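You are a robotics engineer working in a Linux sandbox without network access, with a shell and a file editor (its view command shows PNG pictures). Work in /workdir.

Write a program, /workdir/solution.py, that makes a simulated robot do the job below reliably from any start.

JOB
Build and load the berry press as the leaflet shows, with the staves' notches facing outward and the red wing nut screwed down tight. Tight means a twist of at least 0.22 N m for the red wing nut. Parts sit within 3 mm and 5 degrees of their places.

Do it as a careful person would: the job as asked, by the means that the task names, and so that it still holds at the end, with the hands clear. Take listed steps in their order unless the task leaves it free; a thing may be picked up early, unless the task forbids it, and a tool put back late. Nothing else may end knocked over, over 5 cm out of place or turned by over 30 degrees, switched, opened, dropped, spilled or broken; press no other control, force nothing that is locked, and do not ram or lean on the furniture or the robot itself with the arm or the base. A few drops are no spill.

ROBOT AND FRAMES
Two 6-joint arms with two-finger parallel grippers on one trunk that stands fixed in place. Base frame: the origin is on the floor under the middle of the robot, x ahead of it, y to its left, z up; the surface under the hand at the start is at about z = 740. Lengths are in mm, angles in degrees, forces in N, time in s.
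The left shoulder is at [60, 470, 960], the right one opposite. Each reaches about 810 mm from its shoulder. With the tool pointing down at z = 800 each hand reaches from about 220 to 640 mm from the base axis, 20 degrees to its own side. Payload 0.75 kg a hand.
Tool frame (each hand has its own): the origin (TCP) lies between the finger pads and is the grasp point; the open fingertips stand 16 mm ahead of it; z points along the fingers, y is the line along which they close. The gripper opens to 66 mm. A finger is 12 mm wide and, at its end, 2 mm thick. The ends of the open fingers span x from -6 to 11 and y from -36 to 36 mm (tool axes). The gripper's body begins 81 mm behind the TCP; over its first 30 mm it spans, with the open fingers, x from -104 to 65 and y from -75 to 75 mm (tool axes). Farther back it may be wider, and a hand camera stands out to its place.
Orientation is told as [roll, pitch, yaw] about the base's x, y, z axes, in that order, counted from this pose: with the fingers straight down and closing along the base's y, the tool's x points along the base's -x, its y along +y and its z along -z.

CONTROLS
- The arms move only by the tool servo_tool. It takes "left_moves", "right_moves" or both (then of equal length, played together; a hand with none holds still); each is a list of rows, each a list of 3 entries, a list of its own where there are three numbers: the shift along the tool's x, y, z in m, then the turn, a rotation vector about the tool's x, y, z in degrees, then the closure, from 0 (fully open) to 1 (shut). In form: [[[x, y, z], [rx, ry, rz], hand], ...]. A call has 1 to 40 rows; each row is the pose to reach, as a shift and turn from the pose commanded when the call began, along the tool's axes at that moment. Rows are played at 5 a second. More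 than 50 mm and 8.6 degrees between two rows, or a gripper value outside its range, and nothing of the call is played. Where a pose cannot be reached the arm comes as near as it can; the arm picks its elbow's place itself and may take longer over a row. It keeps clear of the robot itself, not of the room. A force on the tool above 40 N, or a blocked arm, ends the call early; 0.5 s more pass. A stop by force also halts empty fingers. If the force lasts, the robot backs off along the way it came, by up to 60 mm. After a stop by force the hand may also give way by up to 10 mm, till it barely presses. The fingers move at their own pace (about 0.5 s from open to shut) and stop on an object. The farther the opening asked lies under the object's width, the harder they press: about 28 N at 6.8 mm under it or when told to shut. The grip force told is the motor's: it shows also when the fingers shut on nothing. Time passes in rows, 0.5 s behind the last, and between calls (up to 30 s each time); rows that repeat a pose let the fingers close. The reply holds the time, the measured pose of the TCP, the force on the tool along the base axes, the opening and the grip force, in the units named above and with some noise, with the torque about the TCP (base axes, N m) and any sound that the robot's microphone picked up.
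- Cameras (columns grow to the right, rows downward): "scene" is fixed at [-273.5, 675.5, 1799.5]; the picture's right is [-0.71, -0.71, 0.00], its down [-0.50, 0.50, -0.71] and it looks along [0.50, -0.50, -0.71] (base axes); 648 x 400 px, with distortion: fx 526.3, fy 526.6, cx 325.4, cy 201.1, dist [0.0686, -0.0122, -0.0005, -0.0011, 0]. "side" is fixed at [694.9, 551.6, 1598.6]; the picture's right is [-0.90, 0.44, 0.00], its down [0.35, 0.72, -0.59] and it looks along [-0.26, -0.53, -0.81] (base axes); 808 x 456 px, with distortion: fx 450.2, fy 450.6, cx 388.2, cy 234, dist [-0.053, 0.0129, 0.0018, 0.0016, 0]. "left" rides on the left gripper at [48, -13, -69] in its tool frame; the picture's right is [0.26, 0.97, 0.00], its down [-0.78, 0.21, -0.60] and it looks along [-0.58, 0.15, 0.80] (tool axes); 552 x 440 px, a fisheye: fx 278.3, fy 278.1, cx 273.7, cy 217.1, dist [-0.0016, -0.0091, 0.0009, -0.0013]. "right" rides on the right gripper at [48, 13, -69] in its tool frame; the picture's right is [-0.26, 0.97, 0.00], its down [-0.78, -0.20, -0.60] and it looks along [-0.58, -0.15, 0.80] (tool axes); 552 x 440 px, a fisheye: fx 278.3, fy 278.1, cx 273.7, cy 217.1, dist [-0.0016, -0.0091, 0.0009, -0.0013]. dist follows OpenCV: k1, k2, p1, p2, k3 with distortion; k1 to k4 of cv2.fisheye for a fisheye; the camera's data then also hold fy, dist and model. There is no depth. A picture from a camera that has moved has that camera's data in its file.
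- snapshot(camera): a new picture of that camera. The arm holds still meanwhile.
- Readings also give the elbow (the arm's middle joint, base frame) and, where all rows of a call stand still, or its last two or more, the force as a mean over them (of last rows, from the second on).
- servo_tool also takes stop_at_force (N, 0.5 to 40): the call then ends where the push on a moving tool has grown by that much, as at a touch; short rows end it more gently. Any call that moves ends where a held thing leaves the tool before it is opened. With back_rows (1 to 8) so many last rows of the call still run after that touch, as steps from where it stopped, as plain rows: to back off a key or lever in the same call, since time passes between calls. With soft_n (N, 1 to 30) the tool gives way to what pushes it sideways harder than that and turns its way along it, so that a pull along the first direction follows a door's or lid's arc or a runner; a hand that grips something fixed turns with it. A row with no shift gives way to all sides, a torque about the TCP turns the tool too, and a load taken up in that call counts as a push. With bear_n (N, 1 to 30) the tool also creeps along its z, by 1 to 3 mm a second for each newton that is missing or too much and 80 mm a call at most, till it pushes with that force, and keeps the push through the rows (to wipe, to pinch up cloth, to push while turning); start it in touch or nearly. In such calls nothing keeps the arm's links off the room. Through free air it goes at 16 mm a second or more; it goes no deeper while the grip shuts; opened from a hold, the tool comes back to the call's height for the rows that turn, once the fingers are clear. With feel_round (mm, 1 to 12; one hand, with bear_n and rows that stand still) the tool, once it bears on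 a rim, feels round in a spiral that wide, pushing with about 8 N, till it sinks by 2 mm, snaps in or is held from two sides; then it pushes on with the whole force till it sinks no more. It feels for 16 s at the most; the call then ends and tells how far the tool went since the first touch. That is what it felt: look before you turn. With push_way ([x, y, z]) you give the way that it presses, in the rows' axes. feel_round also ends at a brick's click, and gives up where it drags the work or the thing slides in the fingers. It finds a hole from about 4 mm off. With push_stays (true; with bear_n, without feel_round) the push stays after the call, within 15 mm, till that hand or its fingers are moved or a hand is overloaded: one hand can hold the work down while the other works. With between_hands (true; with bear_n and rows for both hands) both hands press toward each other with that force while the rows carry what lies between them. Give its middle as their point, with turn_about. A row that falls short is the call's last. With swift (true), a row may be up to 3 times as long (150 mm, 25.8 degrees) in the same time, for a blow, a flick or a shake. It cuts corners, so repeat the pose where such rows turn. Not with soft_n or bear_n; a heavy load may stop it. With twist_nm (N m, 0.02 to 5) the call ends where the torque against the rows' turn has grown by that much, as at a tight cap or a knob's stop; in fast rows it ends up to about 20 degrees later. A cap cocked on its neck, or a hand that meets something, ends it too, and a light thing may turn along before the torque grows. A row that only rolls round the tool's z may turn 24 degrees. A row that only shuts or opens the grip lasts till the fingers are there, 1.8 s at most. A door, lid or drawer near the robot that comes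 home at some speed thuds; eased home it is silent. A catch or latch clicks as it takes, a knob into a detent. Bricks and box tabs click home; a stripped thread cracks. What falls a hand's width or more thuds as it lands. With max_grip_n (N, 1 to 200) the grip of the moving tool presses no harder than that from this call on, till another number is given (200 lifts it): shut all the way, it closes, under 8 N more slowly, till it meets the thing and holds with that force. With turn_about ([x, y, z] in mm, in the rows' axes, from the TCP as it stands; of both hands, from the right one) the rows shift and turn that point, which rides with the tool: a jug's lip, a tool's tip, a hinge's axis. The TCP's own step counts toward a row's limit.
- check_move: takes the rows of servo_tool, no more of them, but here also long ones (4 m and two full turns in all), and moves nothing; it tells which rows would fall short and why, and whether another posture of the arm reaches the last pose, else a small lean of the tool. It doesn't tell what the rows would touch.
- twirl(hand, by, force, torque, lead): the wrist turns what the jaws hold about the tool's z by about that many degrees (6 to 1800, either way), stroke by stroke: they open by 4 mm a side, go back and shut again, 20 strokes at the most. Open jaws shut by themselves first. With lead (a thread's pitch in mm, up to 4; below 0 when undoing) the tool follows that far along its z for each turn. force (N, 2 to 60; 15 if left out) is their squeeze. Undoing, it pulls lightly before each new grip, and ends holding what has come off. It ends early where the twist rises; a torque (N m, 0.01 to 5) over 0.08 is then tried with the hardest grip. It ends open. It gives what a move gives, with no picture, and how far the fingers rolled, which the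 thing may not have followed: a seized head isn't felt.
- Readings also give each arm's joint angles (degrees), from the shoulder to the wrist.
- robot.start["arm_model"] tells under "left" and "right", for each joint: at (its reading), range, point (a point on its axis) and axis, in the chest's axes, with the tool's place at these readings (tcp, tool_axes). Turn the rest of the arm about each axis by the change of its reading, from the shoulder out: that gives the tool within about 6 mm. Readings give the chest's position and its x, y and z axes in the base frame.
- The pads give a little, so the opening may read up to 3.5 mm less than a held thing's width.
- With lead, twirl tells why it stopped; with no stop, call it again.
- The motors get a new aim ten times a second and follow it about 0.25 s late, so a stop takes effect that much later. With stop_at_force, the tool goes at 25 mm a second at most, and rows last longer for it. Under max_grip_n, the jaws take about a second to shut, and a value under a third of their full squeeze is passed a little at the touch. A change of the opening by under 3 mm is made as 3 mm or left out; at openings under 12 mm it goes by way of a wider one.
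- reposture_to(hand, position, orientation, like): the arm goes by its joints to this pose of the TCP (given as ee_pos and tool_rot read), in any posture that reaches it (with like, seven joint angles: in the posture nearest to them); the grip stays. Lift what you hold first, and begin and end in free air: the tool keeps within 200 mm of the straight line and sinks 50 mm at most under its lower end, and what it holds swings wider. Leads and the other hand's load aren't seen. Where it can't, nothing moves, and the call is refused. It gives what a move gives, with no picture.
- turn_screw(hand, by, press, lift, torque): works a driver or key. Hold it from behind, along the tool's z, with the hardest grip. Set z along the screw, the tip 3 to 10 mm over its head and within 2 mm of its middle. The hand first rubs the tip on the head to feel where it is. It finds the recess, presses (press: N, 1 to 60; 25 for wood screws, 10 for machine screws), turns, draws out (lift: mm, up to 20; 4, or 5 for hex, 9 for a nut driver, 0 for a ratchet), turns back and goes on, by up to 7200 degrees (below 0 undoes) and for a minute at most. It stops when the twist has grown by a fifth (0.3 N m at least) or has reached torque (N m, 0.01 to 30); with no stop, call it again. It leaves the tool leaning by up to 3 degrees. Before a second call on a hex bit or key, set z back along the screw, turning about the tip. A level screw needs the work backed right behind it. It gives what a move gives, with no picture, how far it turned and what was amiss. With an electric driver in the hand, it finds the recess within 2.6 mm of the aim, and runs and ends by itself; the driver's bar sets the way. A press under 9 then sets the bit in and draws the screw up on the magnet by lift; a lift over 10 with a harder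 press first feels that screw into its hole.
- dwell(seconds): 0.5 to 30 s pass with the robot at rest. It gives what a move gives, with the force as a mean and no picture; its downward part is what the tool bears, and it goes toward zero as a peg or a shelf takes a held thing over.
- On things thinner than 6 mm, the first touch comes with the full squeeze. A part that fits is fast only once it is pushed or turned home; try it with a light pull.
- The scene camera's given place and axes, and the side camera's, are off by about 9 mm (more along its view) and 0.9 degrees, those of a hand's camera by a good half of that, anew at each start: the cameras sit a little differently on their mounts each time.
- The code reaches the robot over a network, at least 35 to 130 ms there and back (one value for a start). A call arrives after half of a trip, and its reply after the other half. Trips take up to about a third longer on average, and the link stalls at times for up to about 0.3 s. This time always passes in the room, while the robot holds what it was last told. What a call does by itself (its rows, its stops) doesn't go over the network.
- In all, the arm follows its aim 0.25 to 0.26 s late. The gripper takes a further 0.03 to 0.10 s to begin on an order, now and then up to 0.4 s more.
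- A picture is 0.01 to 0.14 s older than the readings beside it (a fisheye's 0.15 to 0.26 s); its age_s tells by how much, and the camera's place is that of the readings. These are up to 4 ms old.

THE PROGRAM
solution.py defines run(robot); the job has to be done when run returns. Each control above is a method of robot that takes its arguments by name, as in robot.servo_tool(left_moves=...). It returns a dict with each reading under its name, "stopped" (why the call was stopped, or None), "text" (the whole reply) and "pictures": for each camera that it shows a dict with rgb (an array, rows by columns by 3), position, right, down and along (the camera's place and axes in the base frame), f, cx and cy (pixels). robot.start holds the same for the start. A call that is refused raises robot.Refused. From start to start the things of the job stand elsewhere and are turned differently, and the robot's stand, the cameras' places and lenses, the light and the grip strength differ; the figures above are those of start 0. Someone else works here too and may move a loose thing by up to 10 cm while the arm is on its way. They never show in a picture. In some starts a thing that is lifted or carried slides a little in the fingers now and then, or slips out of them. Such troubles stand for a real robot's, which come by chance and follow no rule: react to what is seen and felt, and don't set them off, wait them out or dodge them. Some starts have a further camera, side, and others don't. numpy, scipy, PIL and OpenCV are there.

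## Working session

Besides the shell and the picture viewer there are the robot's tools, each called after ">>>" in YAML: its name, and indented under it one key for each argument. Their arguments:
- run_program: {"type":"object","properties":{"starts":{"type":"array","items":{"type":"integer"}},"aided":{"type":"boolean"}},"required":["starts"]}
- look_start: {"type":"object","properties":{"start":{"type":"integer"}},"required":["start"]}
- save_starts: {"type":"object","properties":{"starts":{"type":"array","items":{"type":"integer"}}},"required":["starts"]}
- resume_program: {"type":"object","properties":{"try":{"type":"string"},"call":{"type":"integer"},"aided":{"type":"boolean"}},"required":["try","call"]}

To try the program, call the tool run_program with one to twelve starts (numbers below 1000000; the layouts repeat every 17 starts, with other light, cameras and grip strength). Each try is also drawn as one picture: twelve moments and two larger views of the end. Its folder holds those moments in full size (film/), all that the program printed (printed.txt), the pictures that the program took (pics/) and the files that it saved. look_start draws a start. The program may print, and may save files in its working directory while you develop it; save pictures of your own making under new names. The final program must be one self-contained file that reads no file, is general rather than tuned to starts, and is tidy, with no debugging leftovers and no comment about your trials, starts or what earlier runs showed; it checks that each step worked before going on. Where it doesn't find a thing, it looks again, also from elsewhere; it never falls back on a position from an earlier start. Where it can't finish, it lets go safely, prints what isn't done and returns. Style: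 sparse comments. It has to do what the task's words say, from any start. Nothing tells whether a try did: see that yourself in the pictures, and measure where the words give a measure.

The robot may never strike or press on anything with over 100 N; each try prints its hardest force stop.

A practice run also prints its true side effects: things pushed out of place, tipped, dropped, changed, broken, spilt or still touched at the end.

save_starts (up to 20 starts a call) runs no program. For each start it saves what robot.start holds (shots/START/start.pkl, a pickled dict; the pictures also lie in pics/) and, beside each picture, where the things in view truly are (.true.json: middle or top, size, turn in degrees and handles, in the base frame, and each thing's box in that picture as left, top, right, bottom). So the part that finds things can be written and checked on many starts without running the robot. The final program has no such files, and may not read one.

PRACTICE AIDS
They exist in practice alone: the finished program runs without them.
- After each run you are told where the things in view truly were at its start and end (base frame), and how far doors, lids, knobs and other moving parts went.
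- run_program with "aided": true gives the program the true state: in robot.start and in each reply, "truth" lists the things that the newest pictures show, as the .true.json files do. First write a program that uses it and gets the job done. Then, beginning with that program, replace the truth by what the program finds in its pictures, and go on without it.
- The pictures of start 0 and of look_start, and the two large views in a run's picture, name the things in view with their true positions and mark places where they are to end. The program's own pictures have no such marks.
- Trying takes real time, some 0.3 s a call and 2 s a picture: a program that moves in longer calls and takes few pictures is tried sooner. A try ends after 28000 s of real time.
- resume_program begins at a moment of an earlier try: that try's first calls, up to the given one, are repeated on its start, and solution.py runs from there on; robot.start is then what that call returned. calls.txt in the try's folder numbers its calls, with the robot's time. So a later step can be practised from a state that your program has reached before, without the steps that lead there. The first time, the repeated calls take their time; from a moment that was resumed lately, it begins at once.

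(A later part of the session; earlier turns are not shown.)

```bash
cd /workdir; sed -n 1740,2140p solution.py
```

```text
        return view, bodies

    def register(self, arm, doubts=None, reach=16):
        """Measures where the hand is over the press, searching round the expected place; False if it isn't there."""
        views = [self.look(arm, doubts, True, reach)[0]]
        for shift in sorted(product(span(24, 12), span(24, 12), [0]), key=norm):
            if views[-1].score > 0.43:
                break
            view = arm.view(views[0].pic)
            view.tool = shifted(view.tool, shift)
            views.append(self.look(arm, doubts, True, 16, view)[0])
        views[0].score += 0.1
        view = max(views, key=lambda view: view.score)
        if view.score > 0.33:
            arm.adopt(view)
        return view.score > 0.33


# ---------------------------------------------------------------- choosing moves

LIFT = 20.0


def clearance(seat):
    """How far a part has to rise to be free."""
    return seat.depth + 5 if seat else LIFT


def handiness(shoulder, origin, p):
    """What it costs to use a place of the table for something that comes from the origin."""
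    return norm(p - origin) + 3 * abs(norm((p - shoulder)[:2]) - 430)


def least(prices, count):
    return sorted((key for key in prices if prices[key] < np.inf), key=prices.get)[:count]


def choose(options):
    """The cheapest of some pairs of cost and move, if any of them can be made."""
    cost, move = min(options, key=first, default=(np.inf, None))
    return move if cost < np.inf else None


def meetings(kind, side, hold, grasp):
    """Poses of a part between the arms at which the hand that holds it and the one that takes it lean alike."""
    up, across = -unit(hold.T[:3, 2] + grasp.T[:3, 2]), unit(hold.T[:3, 2] - grasp.T[:3, 2])
    frame = np.eye(4)
    frame[:3, :3] = across, np.cross(up, across), up
    for x, y, z, aslant in product((330, 410, 490), (-70, 0, 70), (860, 930, 1000), (-25, 0, 25)):
        yield pose(x, y, z, aslant - 90 * np.sign(SHOULDER[side][1])) @ frame @ pose(*-kind.middle)


def unhindered(mover, waiter):
    """Whether one hand, drawn back from its pose, can rise past the other; each is a side, a pose and an opening."""
    (side, T, _), (other, still, width) = mover, waiter
    return Relief(apply(still, hand_cloud(other, width))).room(apply(T @ pose(z=-BACK), hand_cloud(side, OPEN))) >= 12


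def cheapest(ways, count):
    """The best few of some ways to hold a part, for each arm."""
    ranked = sorted(ways, key=lambda key: ways[key][0] + key[1].cost)
    return [key for side in SHOULDER for key in [key for key in ranked if key[0] == side][:count]]


class Planner(Bench):
    @staticmethod
    def holds(kind, T, relief, rise, how=station):
        """Cost and pose for each arm and grasp that can hold a part there."""
        found = {(side, grasp): how(side, kind, T, grasp, relief, rise) for side in SHOULDER for grasp in GRASPS[kind]}
        return {key: value for key, value in found.items() if value[0] < np.inf}

    def takes(self, thing):
        """The ways to take a part from where it is."""
        relief = self.relief(thing)
        found = self.holds(thing.kind, thing.T, relief, clearance(thing.seat))
        if thing.kind is BLOCK and not thing.seat and min([cost for cost, _ in found.values()], default=np.inf) > 4:
            askew = self.holds(BLOCK, thing.T, relief, LIFT, skewed)
            found = {key: value for key, value in askew.items() if key[1].width < 30} | found
        return found

    def spots(self, kind, relief, order, tight=False, rest=None):
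        """Free poses on the table, in the order of a cost of their places."""
        nearest = max(self.front + (10 if tight else kind.radius - 10), 245)
        places = [np.array([x, y, TABLE]) for x in np.arange(nearest, 640, 20) for y in range(-560, 561, 20)]
        period, rest = (kind.period, np.eye(4)) if rest is None else (360, rest)
        cloud = np.vstack([kind.shape.skin(4), apply(rest, kind.shape.skin(4))]) * [1, 1, 0]
        for p in sorted(places, key=order)[:500]:
            for yaw in range(0, period, 45):
                if relief.room(apply(pose(*p, yaw), cloud)) >= (7.5 if tight else 12):
                    yield pose(*p, yaw) @ rest

    def halts(self, thing, seat, relief):
        """Where a part may be put down to be taken up anew: the pose, the seat if it is one, and what that costs."""
        for other in SEATS[thing.kind]:
            if other is not seat and all(t.seat is not other for t in self.things):
                yield self.base @ other.at, other, 7 if other.play else 3
        for tight in (False, True):
            for T in self.spots(thing.kind, relief, lambda p: max(norm((p - s)[:2]) for s in SHOULDER.values()), tight):
                yield T, None, (20 if thing.kind is STAVE else 3) + 10 * tight

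    @staticmethod
    def lifts(thing, side, relief):
        """For each grasp by which an arm can lift a fallen part: the cost, and the part's pose that it goes by."""
        twins = [thing.T @ pose(yaw=a) for a in range(0, 360, max(thing.kind.period, 30))]
        ways = {g: min(((rate(side, T @ g.entry, g.opening, relief, LIFT), T) for T in twins), key=first)
                for g in GRASPS[thing.kind] + RIGHTING[thing.kind]}
        return {g: (cost + g.cost + thing.distrust(side, g), T) for g, (cost, T) in ways.items() if cost < np.inf}

    def righting(self, thing):
        """A move that gets a fallen part onto its foot, or else lays it down where this can be done."""
        kind, relief, table, options = thing.kind, self.relief(thing), pose(z=TABLE), []
        feet = [(kind.resting(way), 0) for way in (0 * EX, 180 * EX)[:1 + kind.reversible]]
        feet += [(kind.resting(way), 1 + norm(way) / 30) for way in TIPPING.get(kind, [])]
        lying = [(kind.resting(way), None) for way in LYING.get(kind, [])]
        for side in SHOULDER:
            lifts, order = self.lifts(thing, side, relief), partial(handiness, SHOULDER[side], thing.T[:3, 3])
            finishes = {g: g.cost + min(slant(side, table @ rest @ g.T, g.opening) + extra for rest, extra in feet)
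                        for g in RIGHTING[kind] if lifts}
            for rest, extra in feet + lying:
                bare, enough = table @ rest, len(options) + 100
                usable = least({g: cost + slant(side, bare @ g.T, g.opening) for g, (cost, _) in lifts.items()}, 10)
                onward = least({g: cost + slant(side, bare @ g.entry, g.opening)
                                for g, cost in finishes.items() if extra is None}, 12)
                if not usable or (extra is None and not onward):
                    continue
                for goal in islice(self.spots(kind, relief, order, rest=rest), 400):
                    ends = {g: lifts[g][0] + rate(side, goal @ g.T, g.opening, relief, LIFT) for g in usable}
                    then = extra
                    if onward and min(ends.values()) < np.inf:
                        then = 4 + min(finishes[g] + rate(side, goal @ g.entry, g.opening, relief, LIFT)
                                       for g in onward)
                    options += [(ends[g] + then, Move(thing, self.arms[side], g, lifts[g][1], goal))
                                for g in least(ends, 10)]
                    if sum(cost < np.inf for cost, _ in options) > enough:
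                        break
        return choose(options)

    def passing(self, thing):
        """A move in which one hand lifts a fallen part and holds it out for the other to take by its top."""
        kind, relief, options = thing.kind, self.relief(thing), []
        for side, other in permutations(SHOULDER):
            lifts = self.lifts(thing, side, relief)
            for hold in least({g: cost for g, (cost, _) in lifts.items()}, 6):
                hand = cKDTree(apply(hold.T, hand_cloud(side, hold.opening)))
                (taking, start), fits = lifts[hold], {}
                for g in GRASPS[kind]:
                    room = hand.query(apply(g.entry, hand_cloud(other, g.opening)[::2]), distance_upper_bound=30)[0]
                    if room.min() > 10:
                        fits[g] = g.cost + 60 / min(room.min(), 30) + thing.distrust(other, g)
                for grasp in least(fits, 5):
                    for T in meetings(kind, side, hold, grasp):
                        hands = (side, T @ hold.T, hold.opening), (other, T @ grasp.T, grasp.opening)
                        cost = taking + fits[grasp] + T[2, 3] / 70 + sum(rate(*h, relief, 40) for h in hands)
                        move = Move(thing, self.arms[side], hold, start, start, None, (T, grasp))
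                        options += [(cost, T, hands, move)] * int(cost < np.inf)
        for cost, T, hands, move in sorted(options, key=first)[:60]:
            if relief.room(apply(T, kind.shape.skin(4))) >= 12 and unhindered(*hands) and unhindered(*hands[::-1]):
                return move
        return None

    def dragging(self, thing):
        """The arm, the tool's pose on a part's back and the shift that get it the most room."""
        relief, P, middle = self.relief(thing), thing.points(), apply(thing.T, thing.kind.middle)
        tracks = [[polar(way, length) for length in (0, 15, 30, 45)] for way in range(0, 360, 30)]
        crowds = [sum(relief.crowd(P[::9] + shift) for shift in track) for track in tracks]
        sites = [middle] + [middle + polar(a, 0.6 * thing.kind.radius) for a in range(0, 360, 45)]
        tops = [P[np.argmax(P[:, 2] - np.linalg.norm((P - site)[:, :2], axis=1))] for site in sites]
        options = []
        for side, top, yaw, tilt in product(SHOULDER, tops, range(0, 360, 45), (0, 25, -25)):
            touch = pose(*top, yaw) @ turn(EY * tilt) @ DOWN @ pose(-4, 0, -16)
            for i in np.argsort(crowds)[:3]:
                cost = max(rate(side, shifted(touch, shift + 6 * EZ), 0, relief, 20) for shift in tracks[i])
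                cost += 20 * crowds[i] + norm(top - middle) / 5
                options.append((cost, (self.arms[side], touch, tracks[i][-1])))
        return choose(options)

    def plan(self, things, seat):
        """The next move toward filling a seat with one of some things: to the seat itself, or to a halt."""
        kind, picks, options = seat.kind, {thing: self.takes(thing) for thing in things}, []
        if kind is STAVE:
            awkward = [t for t in things
                       if picks[t] and min(cost + key[1].cost * 9 for key, (cost, _) in picks[t].items()) > 9]
            things = [t for t in things if t.seat] or awkward or things
        relief = self.relief(*things[:len(things) == 1], *[t for t in things if t.seat is seat])
        if kind is HOOP:
            relief = self.relief(*things, *self.of(STAVE))
        how = partial(station, period=15) if kind is NUT else station
        ends = self.holds(kind, self.base @ seat.at, relief, clearance(seat), how)
        if kind in (PLATE, NUT):
            ends = {key: (cost + (lean_of(key[1].T @ DOWN) / 20) ** 2, T) for key, (cost, T) in ends.items()}

        def pair(thing, places, then, there):
            for key in picks[thing].keys() & places.keys():
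                (side, grasp), (taking, start), (placing, goal) = key, picks[thing][key], places[key]
                cost = taking + placing + grasp.cost + then + thing.distrust(side, grasp)
                options.append((cost, Move(thing, self.arms[side], grasp, start, goal, there)))

        for thing in things:
            pair(thing, ends, 0, seat)
        if ends and min(map(first, options), default=99) > (8 if seat.narrow else 11):
            thing = min(things, key=lambda t: min([cost for cost, _ in picks[t].values()], default=np.inf))
            early, late = cheapest(picks[thing], 12), cheapest(ends, 12)
            relief, enough = self.relief(thing), len(options) + 100
            for T, there, extra in self.halts(thing, seat, relief) if early else ():
                rise = clearance(there)
                onward = extra + min(station(side, kind, T, grasp, relief, rise)[0] + ends[side, grasp][0] + grasp.cost
                                     for side, grasp in late)
                if onward < np.inf:
                    places = {(side, grasp): station(side, kind, T, grasp, relief, rise)
                              for side, grasp in (picks[thing] if there else early)}
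                    pair(thing, {key: place for key, place in places.items() if place[0] < np.inf}, onward, there)
                if len(options) > enough:
                    break
        return choose(options)

    @staticmethod
    def awkwardness(p):
        """About how many extra moves the job takes with the base at this point."""
        left, right = (norm((p - SHOULDER[side])[:2]) for side in ('left', 'right'))
        ring = np.array([p + polar(a, 62) for a in range(0, 360, 18)])
        far = [np.linalg.norm((ring - SHOULDER[side])[:, :2], axis=1) > 564 for side in ('left', 'right')]
        if min(left, right) > 530 or (far[0] & far[1]).any():
            return 100 + min(left, right) / 100
        return far[0].sum() * 0.6 + np.clip((right - 570) / 16, 0, 7)

    def better_place(self):
        """A pull on the base that pays, if any: the arm, the shift, and the parts that lie in the way."""
        here = self.base[:3, 3]
        movable = [t for t in self.things if t.kind not in (STAVE, BAG)]
        fixed = np.vstack([t.points()[::5] for t in self.things + self.fixtures if t not in movable] + [self.walls])
        trees = [cKDTree(P[:, :2]) for P in [fixed] + [t.points()[::5] for t in movable]]
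        feet = np.vstack([BASE.skin(4), SPOUT.skin(4)]) @ self.base[:3, :3].T
        feet = feet[np.linalg.norm(feet[:, :2], axis=1) > 100][::4, :2]

        def room(p):
            return np.array([min(tree.query(feet + p[:2])[0].min(), tree.query(p[:2])[0] - 98) for tree in trees])
        needed, best = np.minimum(room(here) - 1, 12), (self.awkwardness(here), None, None, [])
        for side, aslant, length in product(SHOULDER, span(24, 6), range(20, 200, 10)):
            shift = polar(heading(SHOULDER[side] - here) + aslant, length)
            goal = here + shift
            cost = max(self.awkwardness(goal + polar(a, 7)) for a in (-45, 45)) + 1 + length / 120 + (aslant / 14) ** 2
            if cost >= best[0] or goal[0] < min(self.front + 100, here[0]) or room(goal)[0] < 18:
                continue
            blocked = (room(goal) < 18) | (np.array([room(p) for p in np.linspace(here, goal, 10)]) < needed).any(0)
            cost += 2.5 * blocked.sum()
            if not blocked[0] and cost < best[0] and self.rim_grasp(side, shift) is not None:
                best = cost, side, shift, [t for t, b in zip(movable, blocked[1:]) if b]
        return best[1:]

    def clearing(self, thing, shift):
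        """A move that takes a part out of the way of the base."""
        kind, relief = thing.kind, self.relief(thing)
        picks = self.takes(thing)
        ways = least({key: cost + key[1].cost for key, (cost, _) in picks.items()}, 10)
        track = np.linspace(self.base[:3, 3], self.base[:3, 3] + shift, 10)
        home = SHOULDER[nearer(thing.T[:3, 3])]

        def order(p):
            close = np.linalg.norm(track - p, axis=1).min() < 145 + kind.radius
            return norm(p - thing.T[:3, 3]) + 3 * max(0, abs(norm((p - home)[:2]) - 430) - 110) + 1e4 * close
        for T in self.spots(kind, relief, order):
            for side, grasp in ways:
                cost, goal = station(side, kind, T, grasp, relief, LIFT)
                if cost < 3.5:
                    return Move(thing, self.arms[side], grasp, picks[side, grasp][1], goal)
        return None

    def rim_grasp(self, side, shift):
        """A tool pose on the base's rim from which an arm can draw it that way."""
        poses = [pose(*self.base[:3, 3], heading(shift)) @ Grasp((94.2, 0, 59.5), yaw, 0, 5).T for yaw in (90, 270)]
        return next((T for T in poses if reachable(side, T) and reachable(side, shifted(T, 1.3 * shift))), None)


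# ---------------------------------------------------------------- handling

GENTLE = (7, 3)
NUDGE = 3.0  # the lift with which a seated part is set right
RECOIL = 1.3  # a hoop that droops from one lug comes back toward the hand as it settles
SLACK = {BAG: 6, HOOP: 4}  # the fingers may open no wider between these and the staves


class Snagged(Exception):
    """The held part can't go on into its seat as it is."""


class Handler(Planner):
    rack_known = False

    def roomy(self, arm, T):
        return self.relief().room(apply(T, hand_cloud(arm.side, OPEN))) >= 7.5

    def landmarks(self, wanted):
        """The seated parts and the doubt about each; they help to place the camera where they hide the base."""
        return {t: (0.7, 0.7, 0.5, 0.7, 0.7, 1) for t in self.things if t.seat and wanted}

    def pick(self, thing, arm, grasp, T, rise):
        """Looks at a part from just behind the grasp and takes it; False if it isn't as expected."""
        kind, twist = thing.kind, inv(thing.T) @ T
        hover = T @ grasp.entry @ pose(z=-BACK)
        opening = OPEN if abs(wrap(yaw_of(twist), kind.period)) > 1 else grasp.opening
        wide = OPEN if self.roomy(arm, hover) else opening
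        if abs(arm.width - wide) > 4:
            arm.open(wide)
        self.travel(arm, hover)
        if not self.sight(arm, thing) or max(gap(T, thing.T @ twist)) > 12:
            thing.failures[arm.side, grasp] += 0.5
            return False
        if thing.amiss and not thing.jammed and not thing.seat.rejects(inv(self.base) @ thing.T):
            thing.amiss = False
            return False
        goal = thing.T @ twist @ grasp.entry
        near = goal @ pose(z=-28)
        arm.closure = 1 - opening / OPEN
        arm.follow(arm.line(goal @ pose(z=-38)) + arm.line(near, goal @ pose(z=-38)))
        arm.settle(near, within=1.2)
        arm.move(goal, GENTLE)
        arm.settle(goal, within=1.8)
        arm.close(200)
        if kind is STAVE and grasp.width < 12 < arm.width < 15:
            arm.open(17)
            arm.move(shifted(arm.tool, 5 * EZ), GENTLE)
            arm.close(200)
        if not -4.5 < arm.width - grasp.width < 3.5:
            thing.failures[arm.side, grasp] += 1
            self.release(arm, opening)
            return False
        off = offset(inv(arm.tool) @ thing.T @ twist @ grasp.T) * [1, 0, 1, 0, 1, 0]
        arm.held, arm.grasp, arm.grip, arm.girth = thing, grasp, motion(off) @ inv(grasp.T), arm.width
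        thing.seat, thing.amiss, thing.jammed = None, False, False
        arm.move(shifted(arm.tool, rise * EZ), GENTLE, rest=0)
        return True

    def sight(self, arm, thing):
        """Measures a part's pose from near by; False if it isn't there."""
        kind = thing.kind
        mates = [t for t in self.of(kind)
                 if norm(t.T[:3, 3] - thing.T[:3, 3]) < 110 and bool(t.seat) == bool(thing.seat)]
        loose = (1.5, 1.5, 0, 1, 1, 2) if kind is STAVE else (6, 6, 0, 0, 0, 6)
        doubt = (1.5, 1.5, 0.5, 1, 1, 3) if thing.seat else loose
        doubts = self.landmarks(kind is HOOP and thing.seat) | {t: TUMBLED if t.tumbled else doubt for t in mates}
        view, bodies = self.look(arm, doubts, bool(thing.seat), 26)
        if kind is STAVE and not self.rack_known:
            self.rack_known = True
            self.flip_staves()
            flipped = self.look(arm, {t: doubt for t in mates}, False, 26, arm.view(view.pic))[1]
            if sum(flipped[t].score - bodies[t].score for t in mates) > 0:
                return False
            self.flip_staves()
        good = merit(view, bodies[thing])
        if bodies[thing].score < 0.35 or (good < 0.08 and not thing.seat and not thing.tumbled):
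            if (not thing.seat or bodies[thing].score < 0.25) and not self.holder():
                self.lose(thing)
            return False
        arm.adopt(view)
        thing.T, thing.shaken = bodies[thing].T, False
        return True

    def flip_staves(self):
        for thing in self.of(STAVE):
            thing.T = thing.T @ pose(yaw=180)

    def aim(self, arm, goal, seat, reach=6):
        """Looks at the held part and its seat; returns the tool pose that puts the one in the other."""
        if not self.register(arm, self.landmarks(seat.kind not in (BAG, STAVE)), reach):
            self.find_base()
            raise Snagged
        arm.bias = 0.8 * arm.bias + 0.2 * arm.offset
        if arm.askew:
            raise Snagged
        return goal @ inv(arm.grip)

    def align(self, arm, goal, seat, height):
        """Steadies the held part that high over its goal, by eye; returns the tool pose at the goal."""
        for _ in range(3):
            T = goal @ inv(arm.grip)
            arm.settle(lean_to_reach(arm.side, shifted(T, height * EZ), arm.grip[:3, 3]), arm.grip[:3, 3], 0.7)
            T = self.aim(arm, goal, seat)
            d = arm.miss(shifted(T, height * EZ), arm.grip[:3, 3])
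            if norm(d[:2]) < 1.1 and norm(d[3:]) < 2.2:
                break
        return T

    def present(self, arm, goal, seat, stray):
        """Brings the held part to rest just over its seat's mouth; returns the tool pose at the goal's level."""
        frame, depth, gate = self.base @ seat.at, seat.depth, 8 if seat.narrow else 4
        start, goal = (frame @ shift @ inv(frame) @ goal for shift in (seat.aside, seat.mouth @ pose(*stray)))
        self.travel(arm, lean_to_reach(arm.side, shifted(start @ inv(arm.grip), (depth + 16) * EZ), arm.grip[:3, 3]))
        T = self.aim(arm, goal, seat, 16)
        over, low = (lean_to_reach(arm.side, shifted(T, (depth + h) * EZ), arm.grip[:3, 3]) for h in (14, gate))
        arm.follow(arm.line(over) + arm.line(low, over), GENTLE)
        return self.align(arm, goal, seat, depth + gate)

    @staticmethod
    def sink(arm, T, height, most=np.inf):
        """Lowers the held part straight down to that height over its goal; returns the height it has reached."""
        arm.move(shifted(arm.tool, max(arm.miss(T, arm.grip[:3, 3])[2] + height, -most) * EZ), CREEP, rest=1)
        return -arm.miss(T, arm.grip[:3, 3])[2]

    def creep(self, arm, T, height):
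        """Lowers the held part in small steps, and keeps it on its line."""
        for _ in range(int((-arm.miss(T, arm.grip[:3, 3])[2] - height) / 3) + 2):
```

```bash
cd /workdir; sed -n 2140,2540p solution.py
```

```text
        for _ in range(int((-arm.miss(T, arm.grip[:3, 3])[2] - height) / 3) + 2):
            reached = self.sink(arm, T, height, 3)
            if reached < height + 1:
                break
            arm.steer(shifted(T, reached * EZ), arm.grip[:3, 3], 0.7)

    def lower(self, arm, goal, seat, stray):
        """Takes the held part down to its goal."""
        if seat.play and max(gap(arm.tool @ arm.grip, goal)) < 12:
            ahead = unit((goal - arm.tool)[:3, 3] * [1, 1, 0]) * RECOIL * (seat.kind is HOOP)
            return self.bed(arm, shifted(goal, ahead), seat, NUDGE)
        T = self.present(arm, goal, seat, stray)
        grip = arm.grip
        if seat.narrow:
            self.creep(arm, T, seat.depth - 1)
        for height in seat.stages:
            reached = self.sink(arm, T, height)
            if reached > height + 7:
                raise Snagged
            if seat.kind is BOARD:
                self.look(arm)
                if gap(grip, arm.grip)[1] > 5:
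                    raise Snagged
                arm.steer(shifted(T, reached * EZ), arm.grip[:3, 3], 0.9)
        if seat.play and not seat.fall:
            self.bed(arm, goal, seat, min(seat.stages) - 1)
        elif not any(self.sink(arm, T, seat.fall - 2) < seat.fall + limit for limit in (1.5, seat.proud + 0.5)):
            raise Snagged
        arm.held.jammed = seat.kind is HOOP  # the inner finger tips staves inward; easing the hoop by a lug frees them

    def bed(self, arm, goal, seat, height):
        """The last millimetres into a seat that doesn't guide the part."""
        T = self.align(arm, goal, seat, height)
        height = self.sink(arm, T, 0.5)
        if height > 6.5:
            raise Snagged
        arm.settle(shifted(T, height * EZ), arm.grip[:3, 3], 0.8)

    def stand(self, arm, goal):
        """Takes the held part down to a place on the table."""
        self.travel(arm, lean_to_reach(arm.side, shifted(goal @ inv(arm.grip), 18 * EZ), arm.grip[:3, 3]))
        self.look(arm)
        T, point = goal @ inv(arm.grip), arm.grip[:3, 3]
        arm.settle(lean_to_reach(arm.side, shifted(T, 8 * EZ), point), point, 3)
        if not any(self.sink(arm, T, -2) < limit for limit in (1.5, 14)):
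            raise Snagged

    def put(self, arm, goal, seat, stray=(0, 0)):
        """Sets the held part down; where it hangs, backs off and returns False."""
        thing = arm.held
        try:
            if seat:
                self.lower(arm, goal, seat, stray)
            else:
                self.stand(arm, goal)
        except Snagged:
            arm.sag, low = SAG, apply(arm.tool @ arm.grip, thing.kind.shape.skin(4))[:, 2].min()
            arm.move(shifted(arm.tool, max(0, goal[2, 3] + clearance(seat) + 5 - low) * EZ), GENTLE)
            return False
        thing.T, thing.seat = goal if seat else thing.kind.settled(goal), seat
        self.release(arm, min(arm.width + SLACK.get(thing.kind, OPEN), arm.grasp.opening + 2))
        if seat:
            self.inspect(arm, thing)
        elif thing.tumbled and thing.kind in TIPPING:
            thing.shaken = True
            self.lose(thing)
        return True

    def set_aside(self, arm):
        """Puts the held part on a free spot of the table."""
        kind, relief, grasp = arm.held.kind, self.relief(arm.held), copy(arm.grasp)
        for grasp.T, most in product((inv(arm.grip), arm.grasp.T), (4, 12)):
            for T in self.spots(kind, relief, partial(handiness, SHOULDER[arm.side], arm.tool[:3, 3])):
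                cost, goal = station(arm.side, kind, T, grasp, relief, LIFT)
                if cost < most + (lean_of(grasp.T @ DOWN) / 30) ** 2:
                    arm.grip = inv(grasp.T)
                    return self.put(arm, goal, None)
        return False

    def hand_over(self, giver, meeting, grasp):
        """Holds a part out for the other hand to take; the hand that is left empty draws back."""
        thing, taker = giver.held, next(arm for arm in self.arms.values() if arm is not giver)
        self.travel(giver, meeting @ inv(giver.grip))
        self.look(giver)
        thing.T, self.busy = giver.tool @ giver.grip, taker
        if any(self.pick(thing, taker, grasp, thing.T, 0) for _ in range(2)):
            self.busy = giver
            self.release(giver, giver.grasp.opening)

    def drag_free(self, thing):
        """Draws a part that can't be gripped out into the open, with the shut fingertips on its back."""
        move = self.dragging(thing)
        if move:
            arm, touch, shift = move
            middle, thing.drags = apply(thing.T, thing.kind.middle), thing.drags + 1
            self.travel(arm, touch @ pose(z=-BACK))
            if self.sight(arm, thing):
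                press = shifted(touch, apply(thing.T, thing.kind.middle) - middle - 6 * EZ)
                arm.close(200)
                arm.settle(shifted(press, 20 * EZ), within=1.5)
                arm.follow(arm.line(press) + arm.line(shifted(press, shift), press), CREEP)
                self.release(arm, 14)
                thing.shaken = True
                self.lose(thing)
        return move

    def release(self, arm, opening):
        arm.ease()
        arm.open(opening)
        hover = arm.tool @ pose(z=-BACK)
        arm.move(hover, (10, 3), rest=0)
        if self.roomy(arm, hover):
            arm.open()

    def inspect(self, arm, thing):
        """Measures how a part and its mate sit in their seats, and marks those that have to be set again."""
        pic = arm.picture()
        view, bodies = self.look(arm, {thing: (2, 2, 3, 3, 3, 3)}, True, 12, arm.view(pic))
        error = thing.seat.error(inv(self.base) @ bodies[thing].T)
        mates = [thing]
        if thing.seat.play and error[2] < 4:
            mates = [t for t in self.of(thing.kind) if t.seat]
            for t in mates:
                t.T = pose(*t.T[:2, 3], TABLE + t.seat.at[2, 3], yaw_of(t.T))
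            doubts = self.landmarks(thing.kind is HOOP) | {t: (2, 2, 0, 0, 0, 3) for t in mates}
            view, bodies = self.look(arm, doubts, True, 12, arm.view(pic))
        arm.adopt(view)
        for t in mates:
            if t is thing or bodies[t].score > 0.55:
                t.T = bodies[t].T
                t.amiss = t.jammed or t.seat.rejects(inv(self.base) @ t.T) or bodies[t].score < 0.3
        if thing.kind is STAVE and not thing.amiss:
            thing.T = self.base @ thing.seat.at
        if thing.kind is HOOP and self.wedged(arm, pic):
            thing.amiss = thing.jammed = True

    def wedged(self, arm, pic):
        """Whether the hoop holds a stave tipped inward, where it would stand in the way of the boards."""
        staves, top = [t for t in self.of(STAVE) if t.seat], np.array([0, -7, 95])
        bodies = self.look(arm, {t: (0.3, 1, 0.3, 2, 0.5, 0.5) for t in staves}, True, 10, arm.view(pic))[1]
        leans = [top[1] - apply(inv(t.T) @ bodies[t].T, top)[1] for t in staves if bodies[t].score > 0.4]
        return max(leans, default=0) > 2.5

    def recover(self, arm):
        """After a move that was cut short: lifts the hand clear, and finds the part again if it has fallen."""
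        thing = arm.held
        dropped = thing and arm.width < arm.girth / 2
        arm.sync()
        if dropped:
            T, arm.held, thing.shaken = arm.tool @ arm.grip, None, True
            free = [seat for seat in SEATS[thing.kind] if all(t.seat is not seat for t in self.things)]
            thing.seat = next((seat for seat in free if norm((T - self.base @ seat.at)[:2, 3]) < 15), None)
            thing.T = pose(*T[:2, 3], TABLE + thing.seat.at[2, 3] if thing.seat else thing.kind.level, yaw_of(T))
        elif not arm.held:
            arm.open(max(arm.width, 14))
        arm.move(lean_to_reach(arm.side, shifted(arm.tool, 30 * EZ), np.zeros(3)), GENTLE)
        if dropped:
            arm.move(lean_to_reach(arm.side, shifted(arm.tool, 40 * EZ), np.zeros(3)))
            arm.open()
            if thing.seat:
                self.inspect(arm, thing)
                thing.amiss = True
            else:
                self.lose(thing)


# ---------------------------------------------------------------- the job

TURNING = Grasp((0, 0, 15), 0, 0, 33.2, 16, pad=(0, 0, 8))
PITCH, SEATED, TWIST = 2.3, 181.2, 0.35
ROLL, RISE = 168.0, 26.0


class Builder(Handler):
    tight = False

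    def draw_base(self):
        for _ in range(8):
            side, shift, hindrances = self.better_place()
            if shift is None:
                return
            if hindrances:
                self.carry(self.clearing(hindrances[0], shift), hindrances[0].kind)
                continue
            arm, T = self.arms[side], self.rim_grasp(side, shift)
            self.travel(arm, T @ pose(z=-60))
            if not self.check_base(arm):
                self.find_base()
                continue
            arm.open(15)
            arm.move(T @ pose(z=-24))
            arm.settle(T @ pose(z=-20), within=1)
            arm.move(T, CREEP)
            arm.close(200)
            self.drag(arm, shift)
            arm.open(13)
            arm.sag = SAG
            arm.move(arm.tool @ pose(z=-70))
            arm.open()
            if not self.place_base(arm):
                self.find_base()

    def drag(self, arm, shift):
        """Draws the base by its rim, keeping the fingers from climbing out."""
        start, moved = arm.tool, np.zeros(3)
        aim = shifted(start, -10 * EZ)
        for _ in range(20):
            if (shift - moved) @ unit(shift) < 5 or arm.width < 2:
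                break
            last, aim = aim, shifted(aim, (shift - moved) * min(1, 20 / norm(shift - moved)))
            arm.sag = SAG
            try:
                arm.follow(arm.line(aim, last), (3, 2), rest=0)
                aim = shifted(aim, np.clip(0.5 * (arm.force[2] - 1), -5, 5) * EZ)
            except Slipped:
                aim = shifted(start, change(start, arm.tool)[:3] * [1, 1, 0] - 8 * EZ)
            moved = change(start, arm.tool)[:3] * [1, 1, 0]
        arm.sag = SAG
        arm.follow([joints(arm.side, shifted(start, moved))], CREEP)
        self.base = shifted(self.base, moved)

    def carry(self, move, kind):
        if not move:
            raise Unfinished('no way was found to move the ' + kind.name)
        thing, arm, grasp, T, goal, seat, relay = move
        base, rise = self.base, clearance(thing.seat)
        if seat and seat.play and thing.seat is seat:
            goal = min((goal @ pose(yaw=a) for a in range(0, 360, kind.period)), key=lambda G: gap(G, T)[1])
            rise = NUDGE + 5 * thing.jammed
        for attempt in range(8):
            try:
                if not self.holder() and (attempt or not self.pick(thing, arm, grasp, T, rise)):
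                    return
                if relay and not attempt:
                    self.hand_over(arm, *relay)
                if attempt > 4 or not arm.held or (seat and (arm.askew or self.base is not base)):
                    done = self.set_aside(self.holder())
                else:
                    done = self.put(arm, goal, seat, polar(135 * attempt, 1.2 * (attempt > 0))[:2])
                if done:
                    return
            except Slipped:
                self.recover(self.busy)
            thing.failures[arm.side, grasp] += 0.5
        raise Unfinished('the ' + kind.name + ' could not be put down')

    def rescue(self, things, seat):
        """A move for one of some fallen parts, the highest first."""
        for thing in sorted(things, key=lambda t: -t.points()[:, 2].max()):
            move = (lean_of(thing.T) < 30 and self.plan([thing], seat)) or self.righting(thing) or self.passing(thing)
            if move:
                return move
        return None

    def advance(self, things, seat):
        """Does the next thing toward filling a seat. Fallen parts come first if they lie at the press, else last."""
        standing, fallen = [t for t in things if not t.tumbled], [t for t in things if t.tumbled]
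        move = self.rescue(filter(self.at_press, fallen), seat) or (standing and self.plan(standing, seat))
        if not move and self.missing:
            while self.missing:
                self.find(self.missing.pop())
            return
        move = move or self.rescue([t for t in fallen if not self.at_press(t)], seat)
        stuck = (t for t in things if t.drags < 3 and (t.tumbled or (t.T[2, 3] < TABLE + 2 and not self.takes(t))))
        if move or not any(map(self.drag_free, stuck)):
            self.carry(move, seat.kind)

    def fill(self, seats):
        """Fills seats of one kind, the farthest first, and sets again what sits badly."""
        kind, resets = seats[0].kind, Counter()
        seats = sorted(seats, key=lambda s: -norm((self.base @ s.at)[:3, 3] - SHOULDER['left']))
        for _ in range(18 + 4 * len(seats)):
            done = [t.seat for t in self.of(kind) if t.seat and (not t.amiss or resets[t.seat] > 3)]
            seat = next((s for s in seats if s not in done), None)
            if seat is None:
                return
            there = [t for t in self.of(kind) if t.seat is seat]
            resets[seat] += len(there)
            self.advance(there or [t for t in self.of(kind) if t.seat not in seats[:seats.index(seat)]], seat)
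        raise Unfinished('the ' + kind.name + ' would not go into its place')

    def hub(self, arm, nut):
        """The tool's pose on the nut that leaves the wrist the longest stroke."""
        poses = [pose(*self.base[:2, 3], nut.T[2, 3], yaw_of(nut.T) + a) @ TURNING.T for a in (0, 180)]
        return min(poses, key=lambda T: (joints(arm.side, T)[5] - arm.offset[5] + ROLL) % 360)

    def sight_nut(self, arm, nut):
        """Measures how high the nut stands on the spindle and how it is turned."""
        pic, fits = arm.picture(), []
        for spin in (0, 60, -60):
            body = Body(NUT.parts, pose(*self.base[:2, 3], nut.T[2, 3], yaw_of(nut.T) + spin), (0.5, 0.5, 4, 1, 1, 20))
            swing(arm.view(pic), body, [[0], [0], span(6, 2), [0], [0], span(32, 4)])
            nut.T, expected = body.T, nut.T
            view, bodies = self.look(arm, {nut: (0.5, 0.5, 3, 1, 1, 6)}, True, 12, arm.view(pic))
            fits.append((bodies[nut].score, view, bodies[nut].T))
            nut.T = expected
            if bodies[nut].score > 0.45:
                break
        _, view, nut.T = max(fits, key=first)
        arm.adopt(view)

    def stroke(self, arm, nut):
        """Turns the nut on as far as the wrist goes; True if the twist has risen to the mark."""
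        arm.roll(joints(arm.side, self.hub(arm, nut))[5] - (arm.q + arm.offset)[5], 23)
        self.sight_nut(arm, nut)
        goal = self.hub(arm, nut)
        spin = joints(arm.side, goal)[5] - (arm.q + arm.offset)[5]
        if abs(spin) > 5:
            arm.roll(spin, 23)
        arm.settle(goal @ pose(z=-RISE), within=1)
        arm.move(goal, GENTLE)
        arm.settle(goal, within=1)
        arm.close(200)
        start, tight = arm.q[5], False
        try:
            if abs(arm.width - TURNING.width) < 4:
                arm.roll(ROLL - start, 3 if nut.T[2, 3] < TABLE + SEATED + 4 else 12, twist_nm=TWIST)
        except Slipped as why:
            tight = 'torque' in str(why)
        nut.T = shifted(nut.T @ pose(yaw=start - arm.q[5]), PITCH * (start - arm.q[5]) / 360 * EZ)
        if not arm.synced:
            arm.sync()
        arm.ease()
        arm.open(TURNING.opening)
        arm.move(shifted(arm.tool, RISE * EZ), (10, 3), rest=0)
        return tight

    def screw(self):
        nut, = self.of(NUT)
        arm = self.arms[nearer(self.base[:3, 3])]
        arm.open(TURNING.opening)
        self.travel(arm, lean_to_reach(arm.side, self.hub(arm, nut) @ pose(z=-RISE), np.zeros(3)))
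        stops = 0
        for _ in range(30):
            try:
                stops = (stops + 1) * (self.stroke(arm, nut) and nut.T[2, 3] < TABLE + SEATED + 4)
                if stops == 2:
                    self.tight = True
                    return
            except Slipped:
                self.recover(arm)
        raise Unfinished('the wing nut would not come tight')

    def persist(self, step, *arguments):
        """Takes a step up again after a move of it was cut short."""
        for attempt in range(4):
            try:
                if attempt and self.busy:
                    self.recover(self.busy)
                    if self.holder() and not self.set_aside(self.holder()):
                        continue
                return step(*arguments)
            except Slipped as reason:
                why = reason
        raise Unfinished('the arm was stopped: %s' % why)

    def build(self):
        for step in (self.survey, self.draw_base):
            self.persist(step)
        for kind, seats in SEATS.items():
            self.persist(self.fill, seats)
            if kind is BOARD:
                self.of(HOOP)[0].amiss = True
                self.persist(self.fill, SEATS[HOOP])
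        self.persist(self.screw)

    def undone(self):
        good = [t.seat for t in self.things if not t.amiss]
        steps = ['seating the ' + kind.name for kind, seats in SEATS.items() if any(seat not in good for seat in seats)]
        return steps + ['tightening the wing nut'] * (not self.tight)

    def leave(self):
        """Lets go of what is held and takes the hands away."""
        arm = self.busy
        for _ in range(3 if arm else 0):
            try:
                if arm.held:
                    load = apply(arm.tool @ arm.grip, arm.held.kind.shape.skin(4))
                    arm.move(shifted(arm.tool, -self.relief(arm.held).drop(load) * EZ), CREEP)
                    self.release(arm, arm.width + 8)
                return self.park(arm)
            except (Slipped, arm.robot.Refused):
                arm.sync()
                arm.open(arm.width + 8)


def run(robot):
    builder = Builder(robot)
    try:
        builder.build()
    except Exception as reason:
        print('Stopped:', reason)
    builder.leave()
    print('Not done: ' + ', '.join(builder.undone()) if builder.undone() else 'The press is built and screwed down.')
```

```bash
cd /workdir; cp solution.py tmp/final_v1.py; for s in 204 205 206; do echo == $s; cat runs/037_start$s/printed.txt | tail -5; grep -n -i "stop" runs/037_start$s/calls.txt | head -8 | cut -c1-220; done; head -5 runs/037_start204/calls.txt | cut -c1-200
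```

```text
== 204
The press is built and screwed down.
== 205
The press is built and screwed down.
== 206
The press is built and screwed down.
1 0.8 s reposture_to
2 3.4 s servo_tool
3 4.1 s reposture_to
4 6.3 s servo_tool
5 7.6 s servo_tool
```

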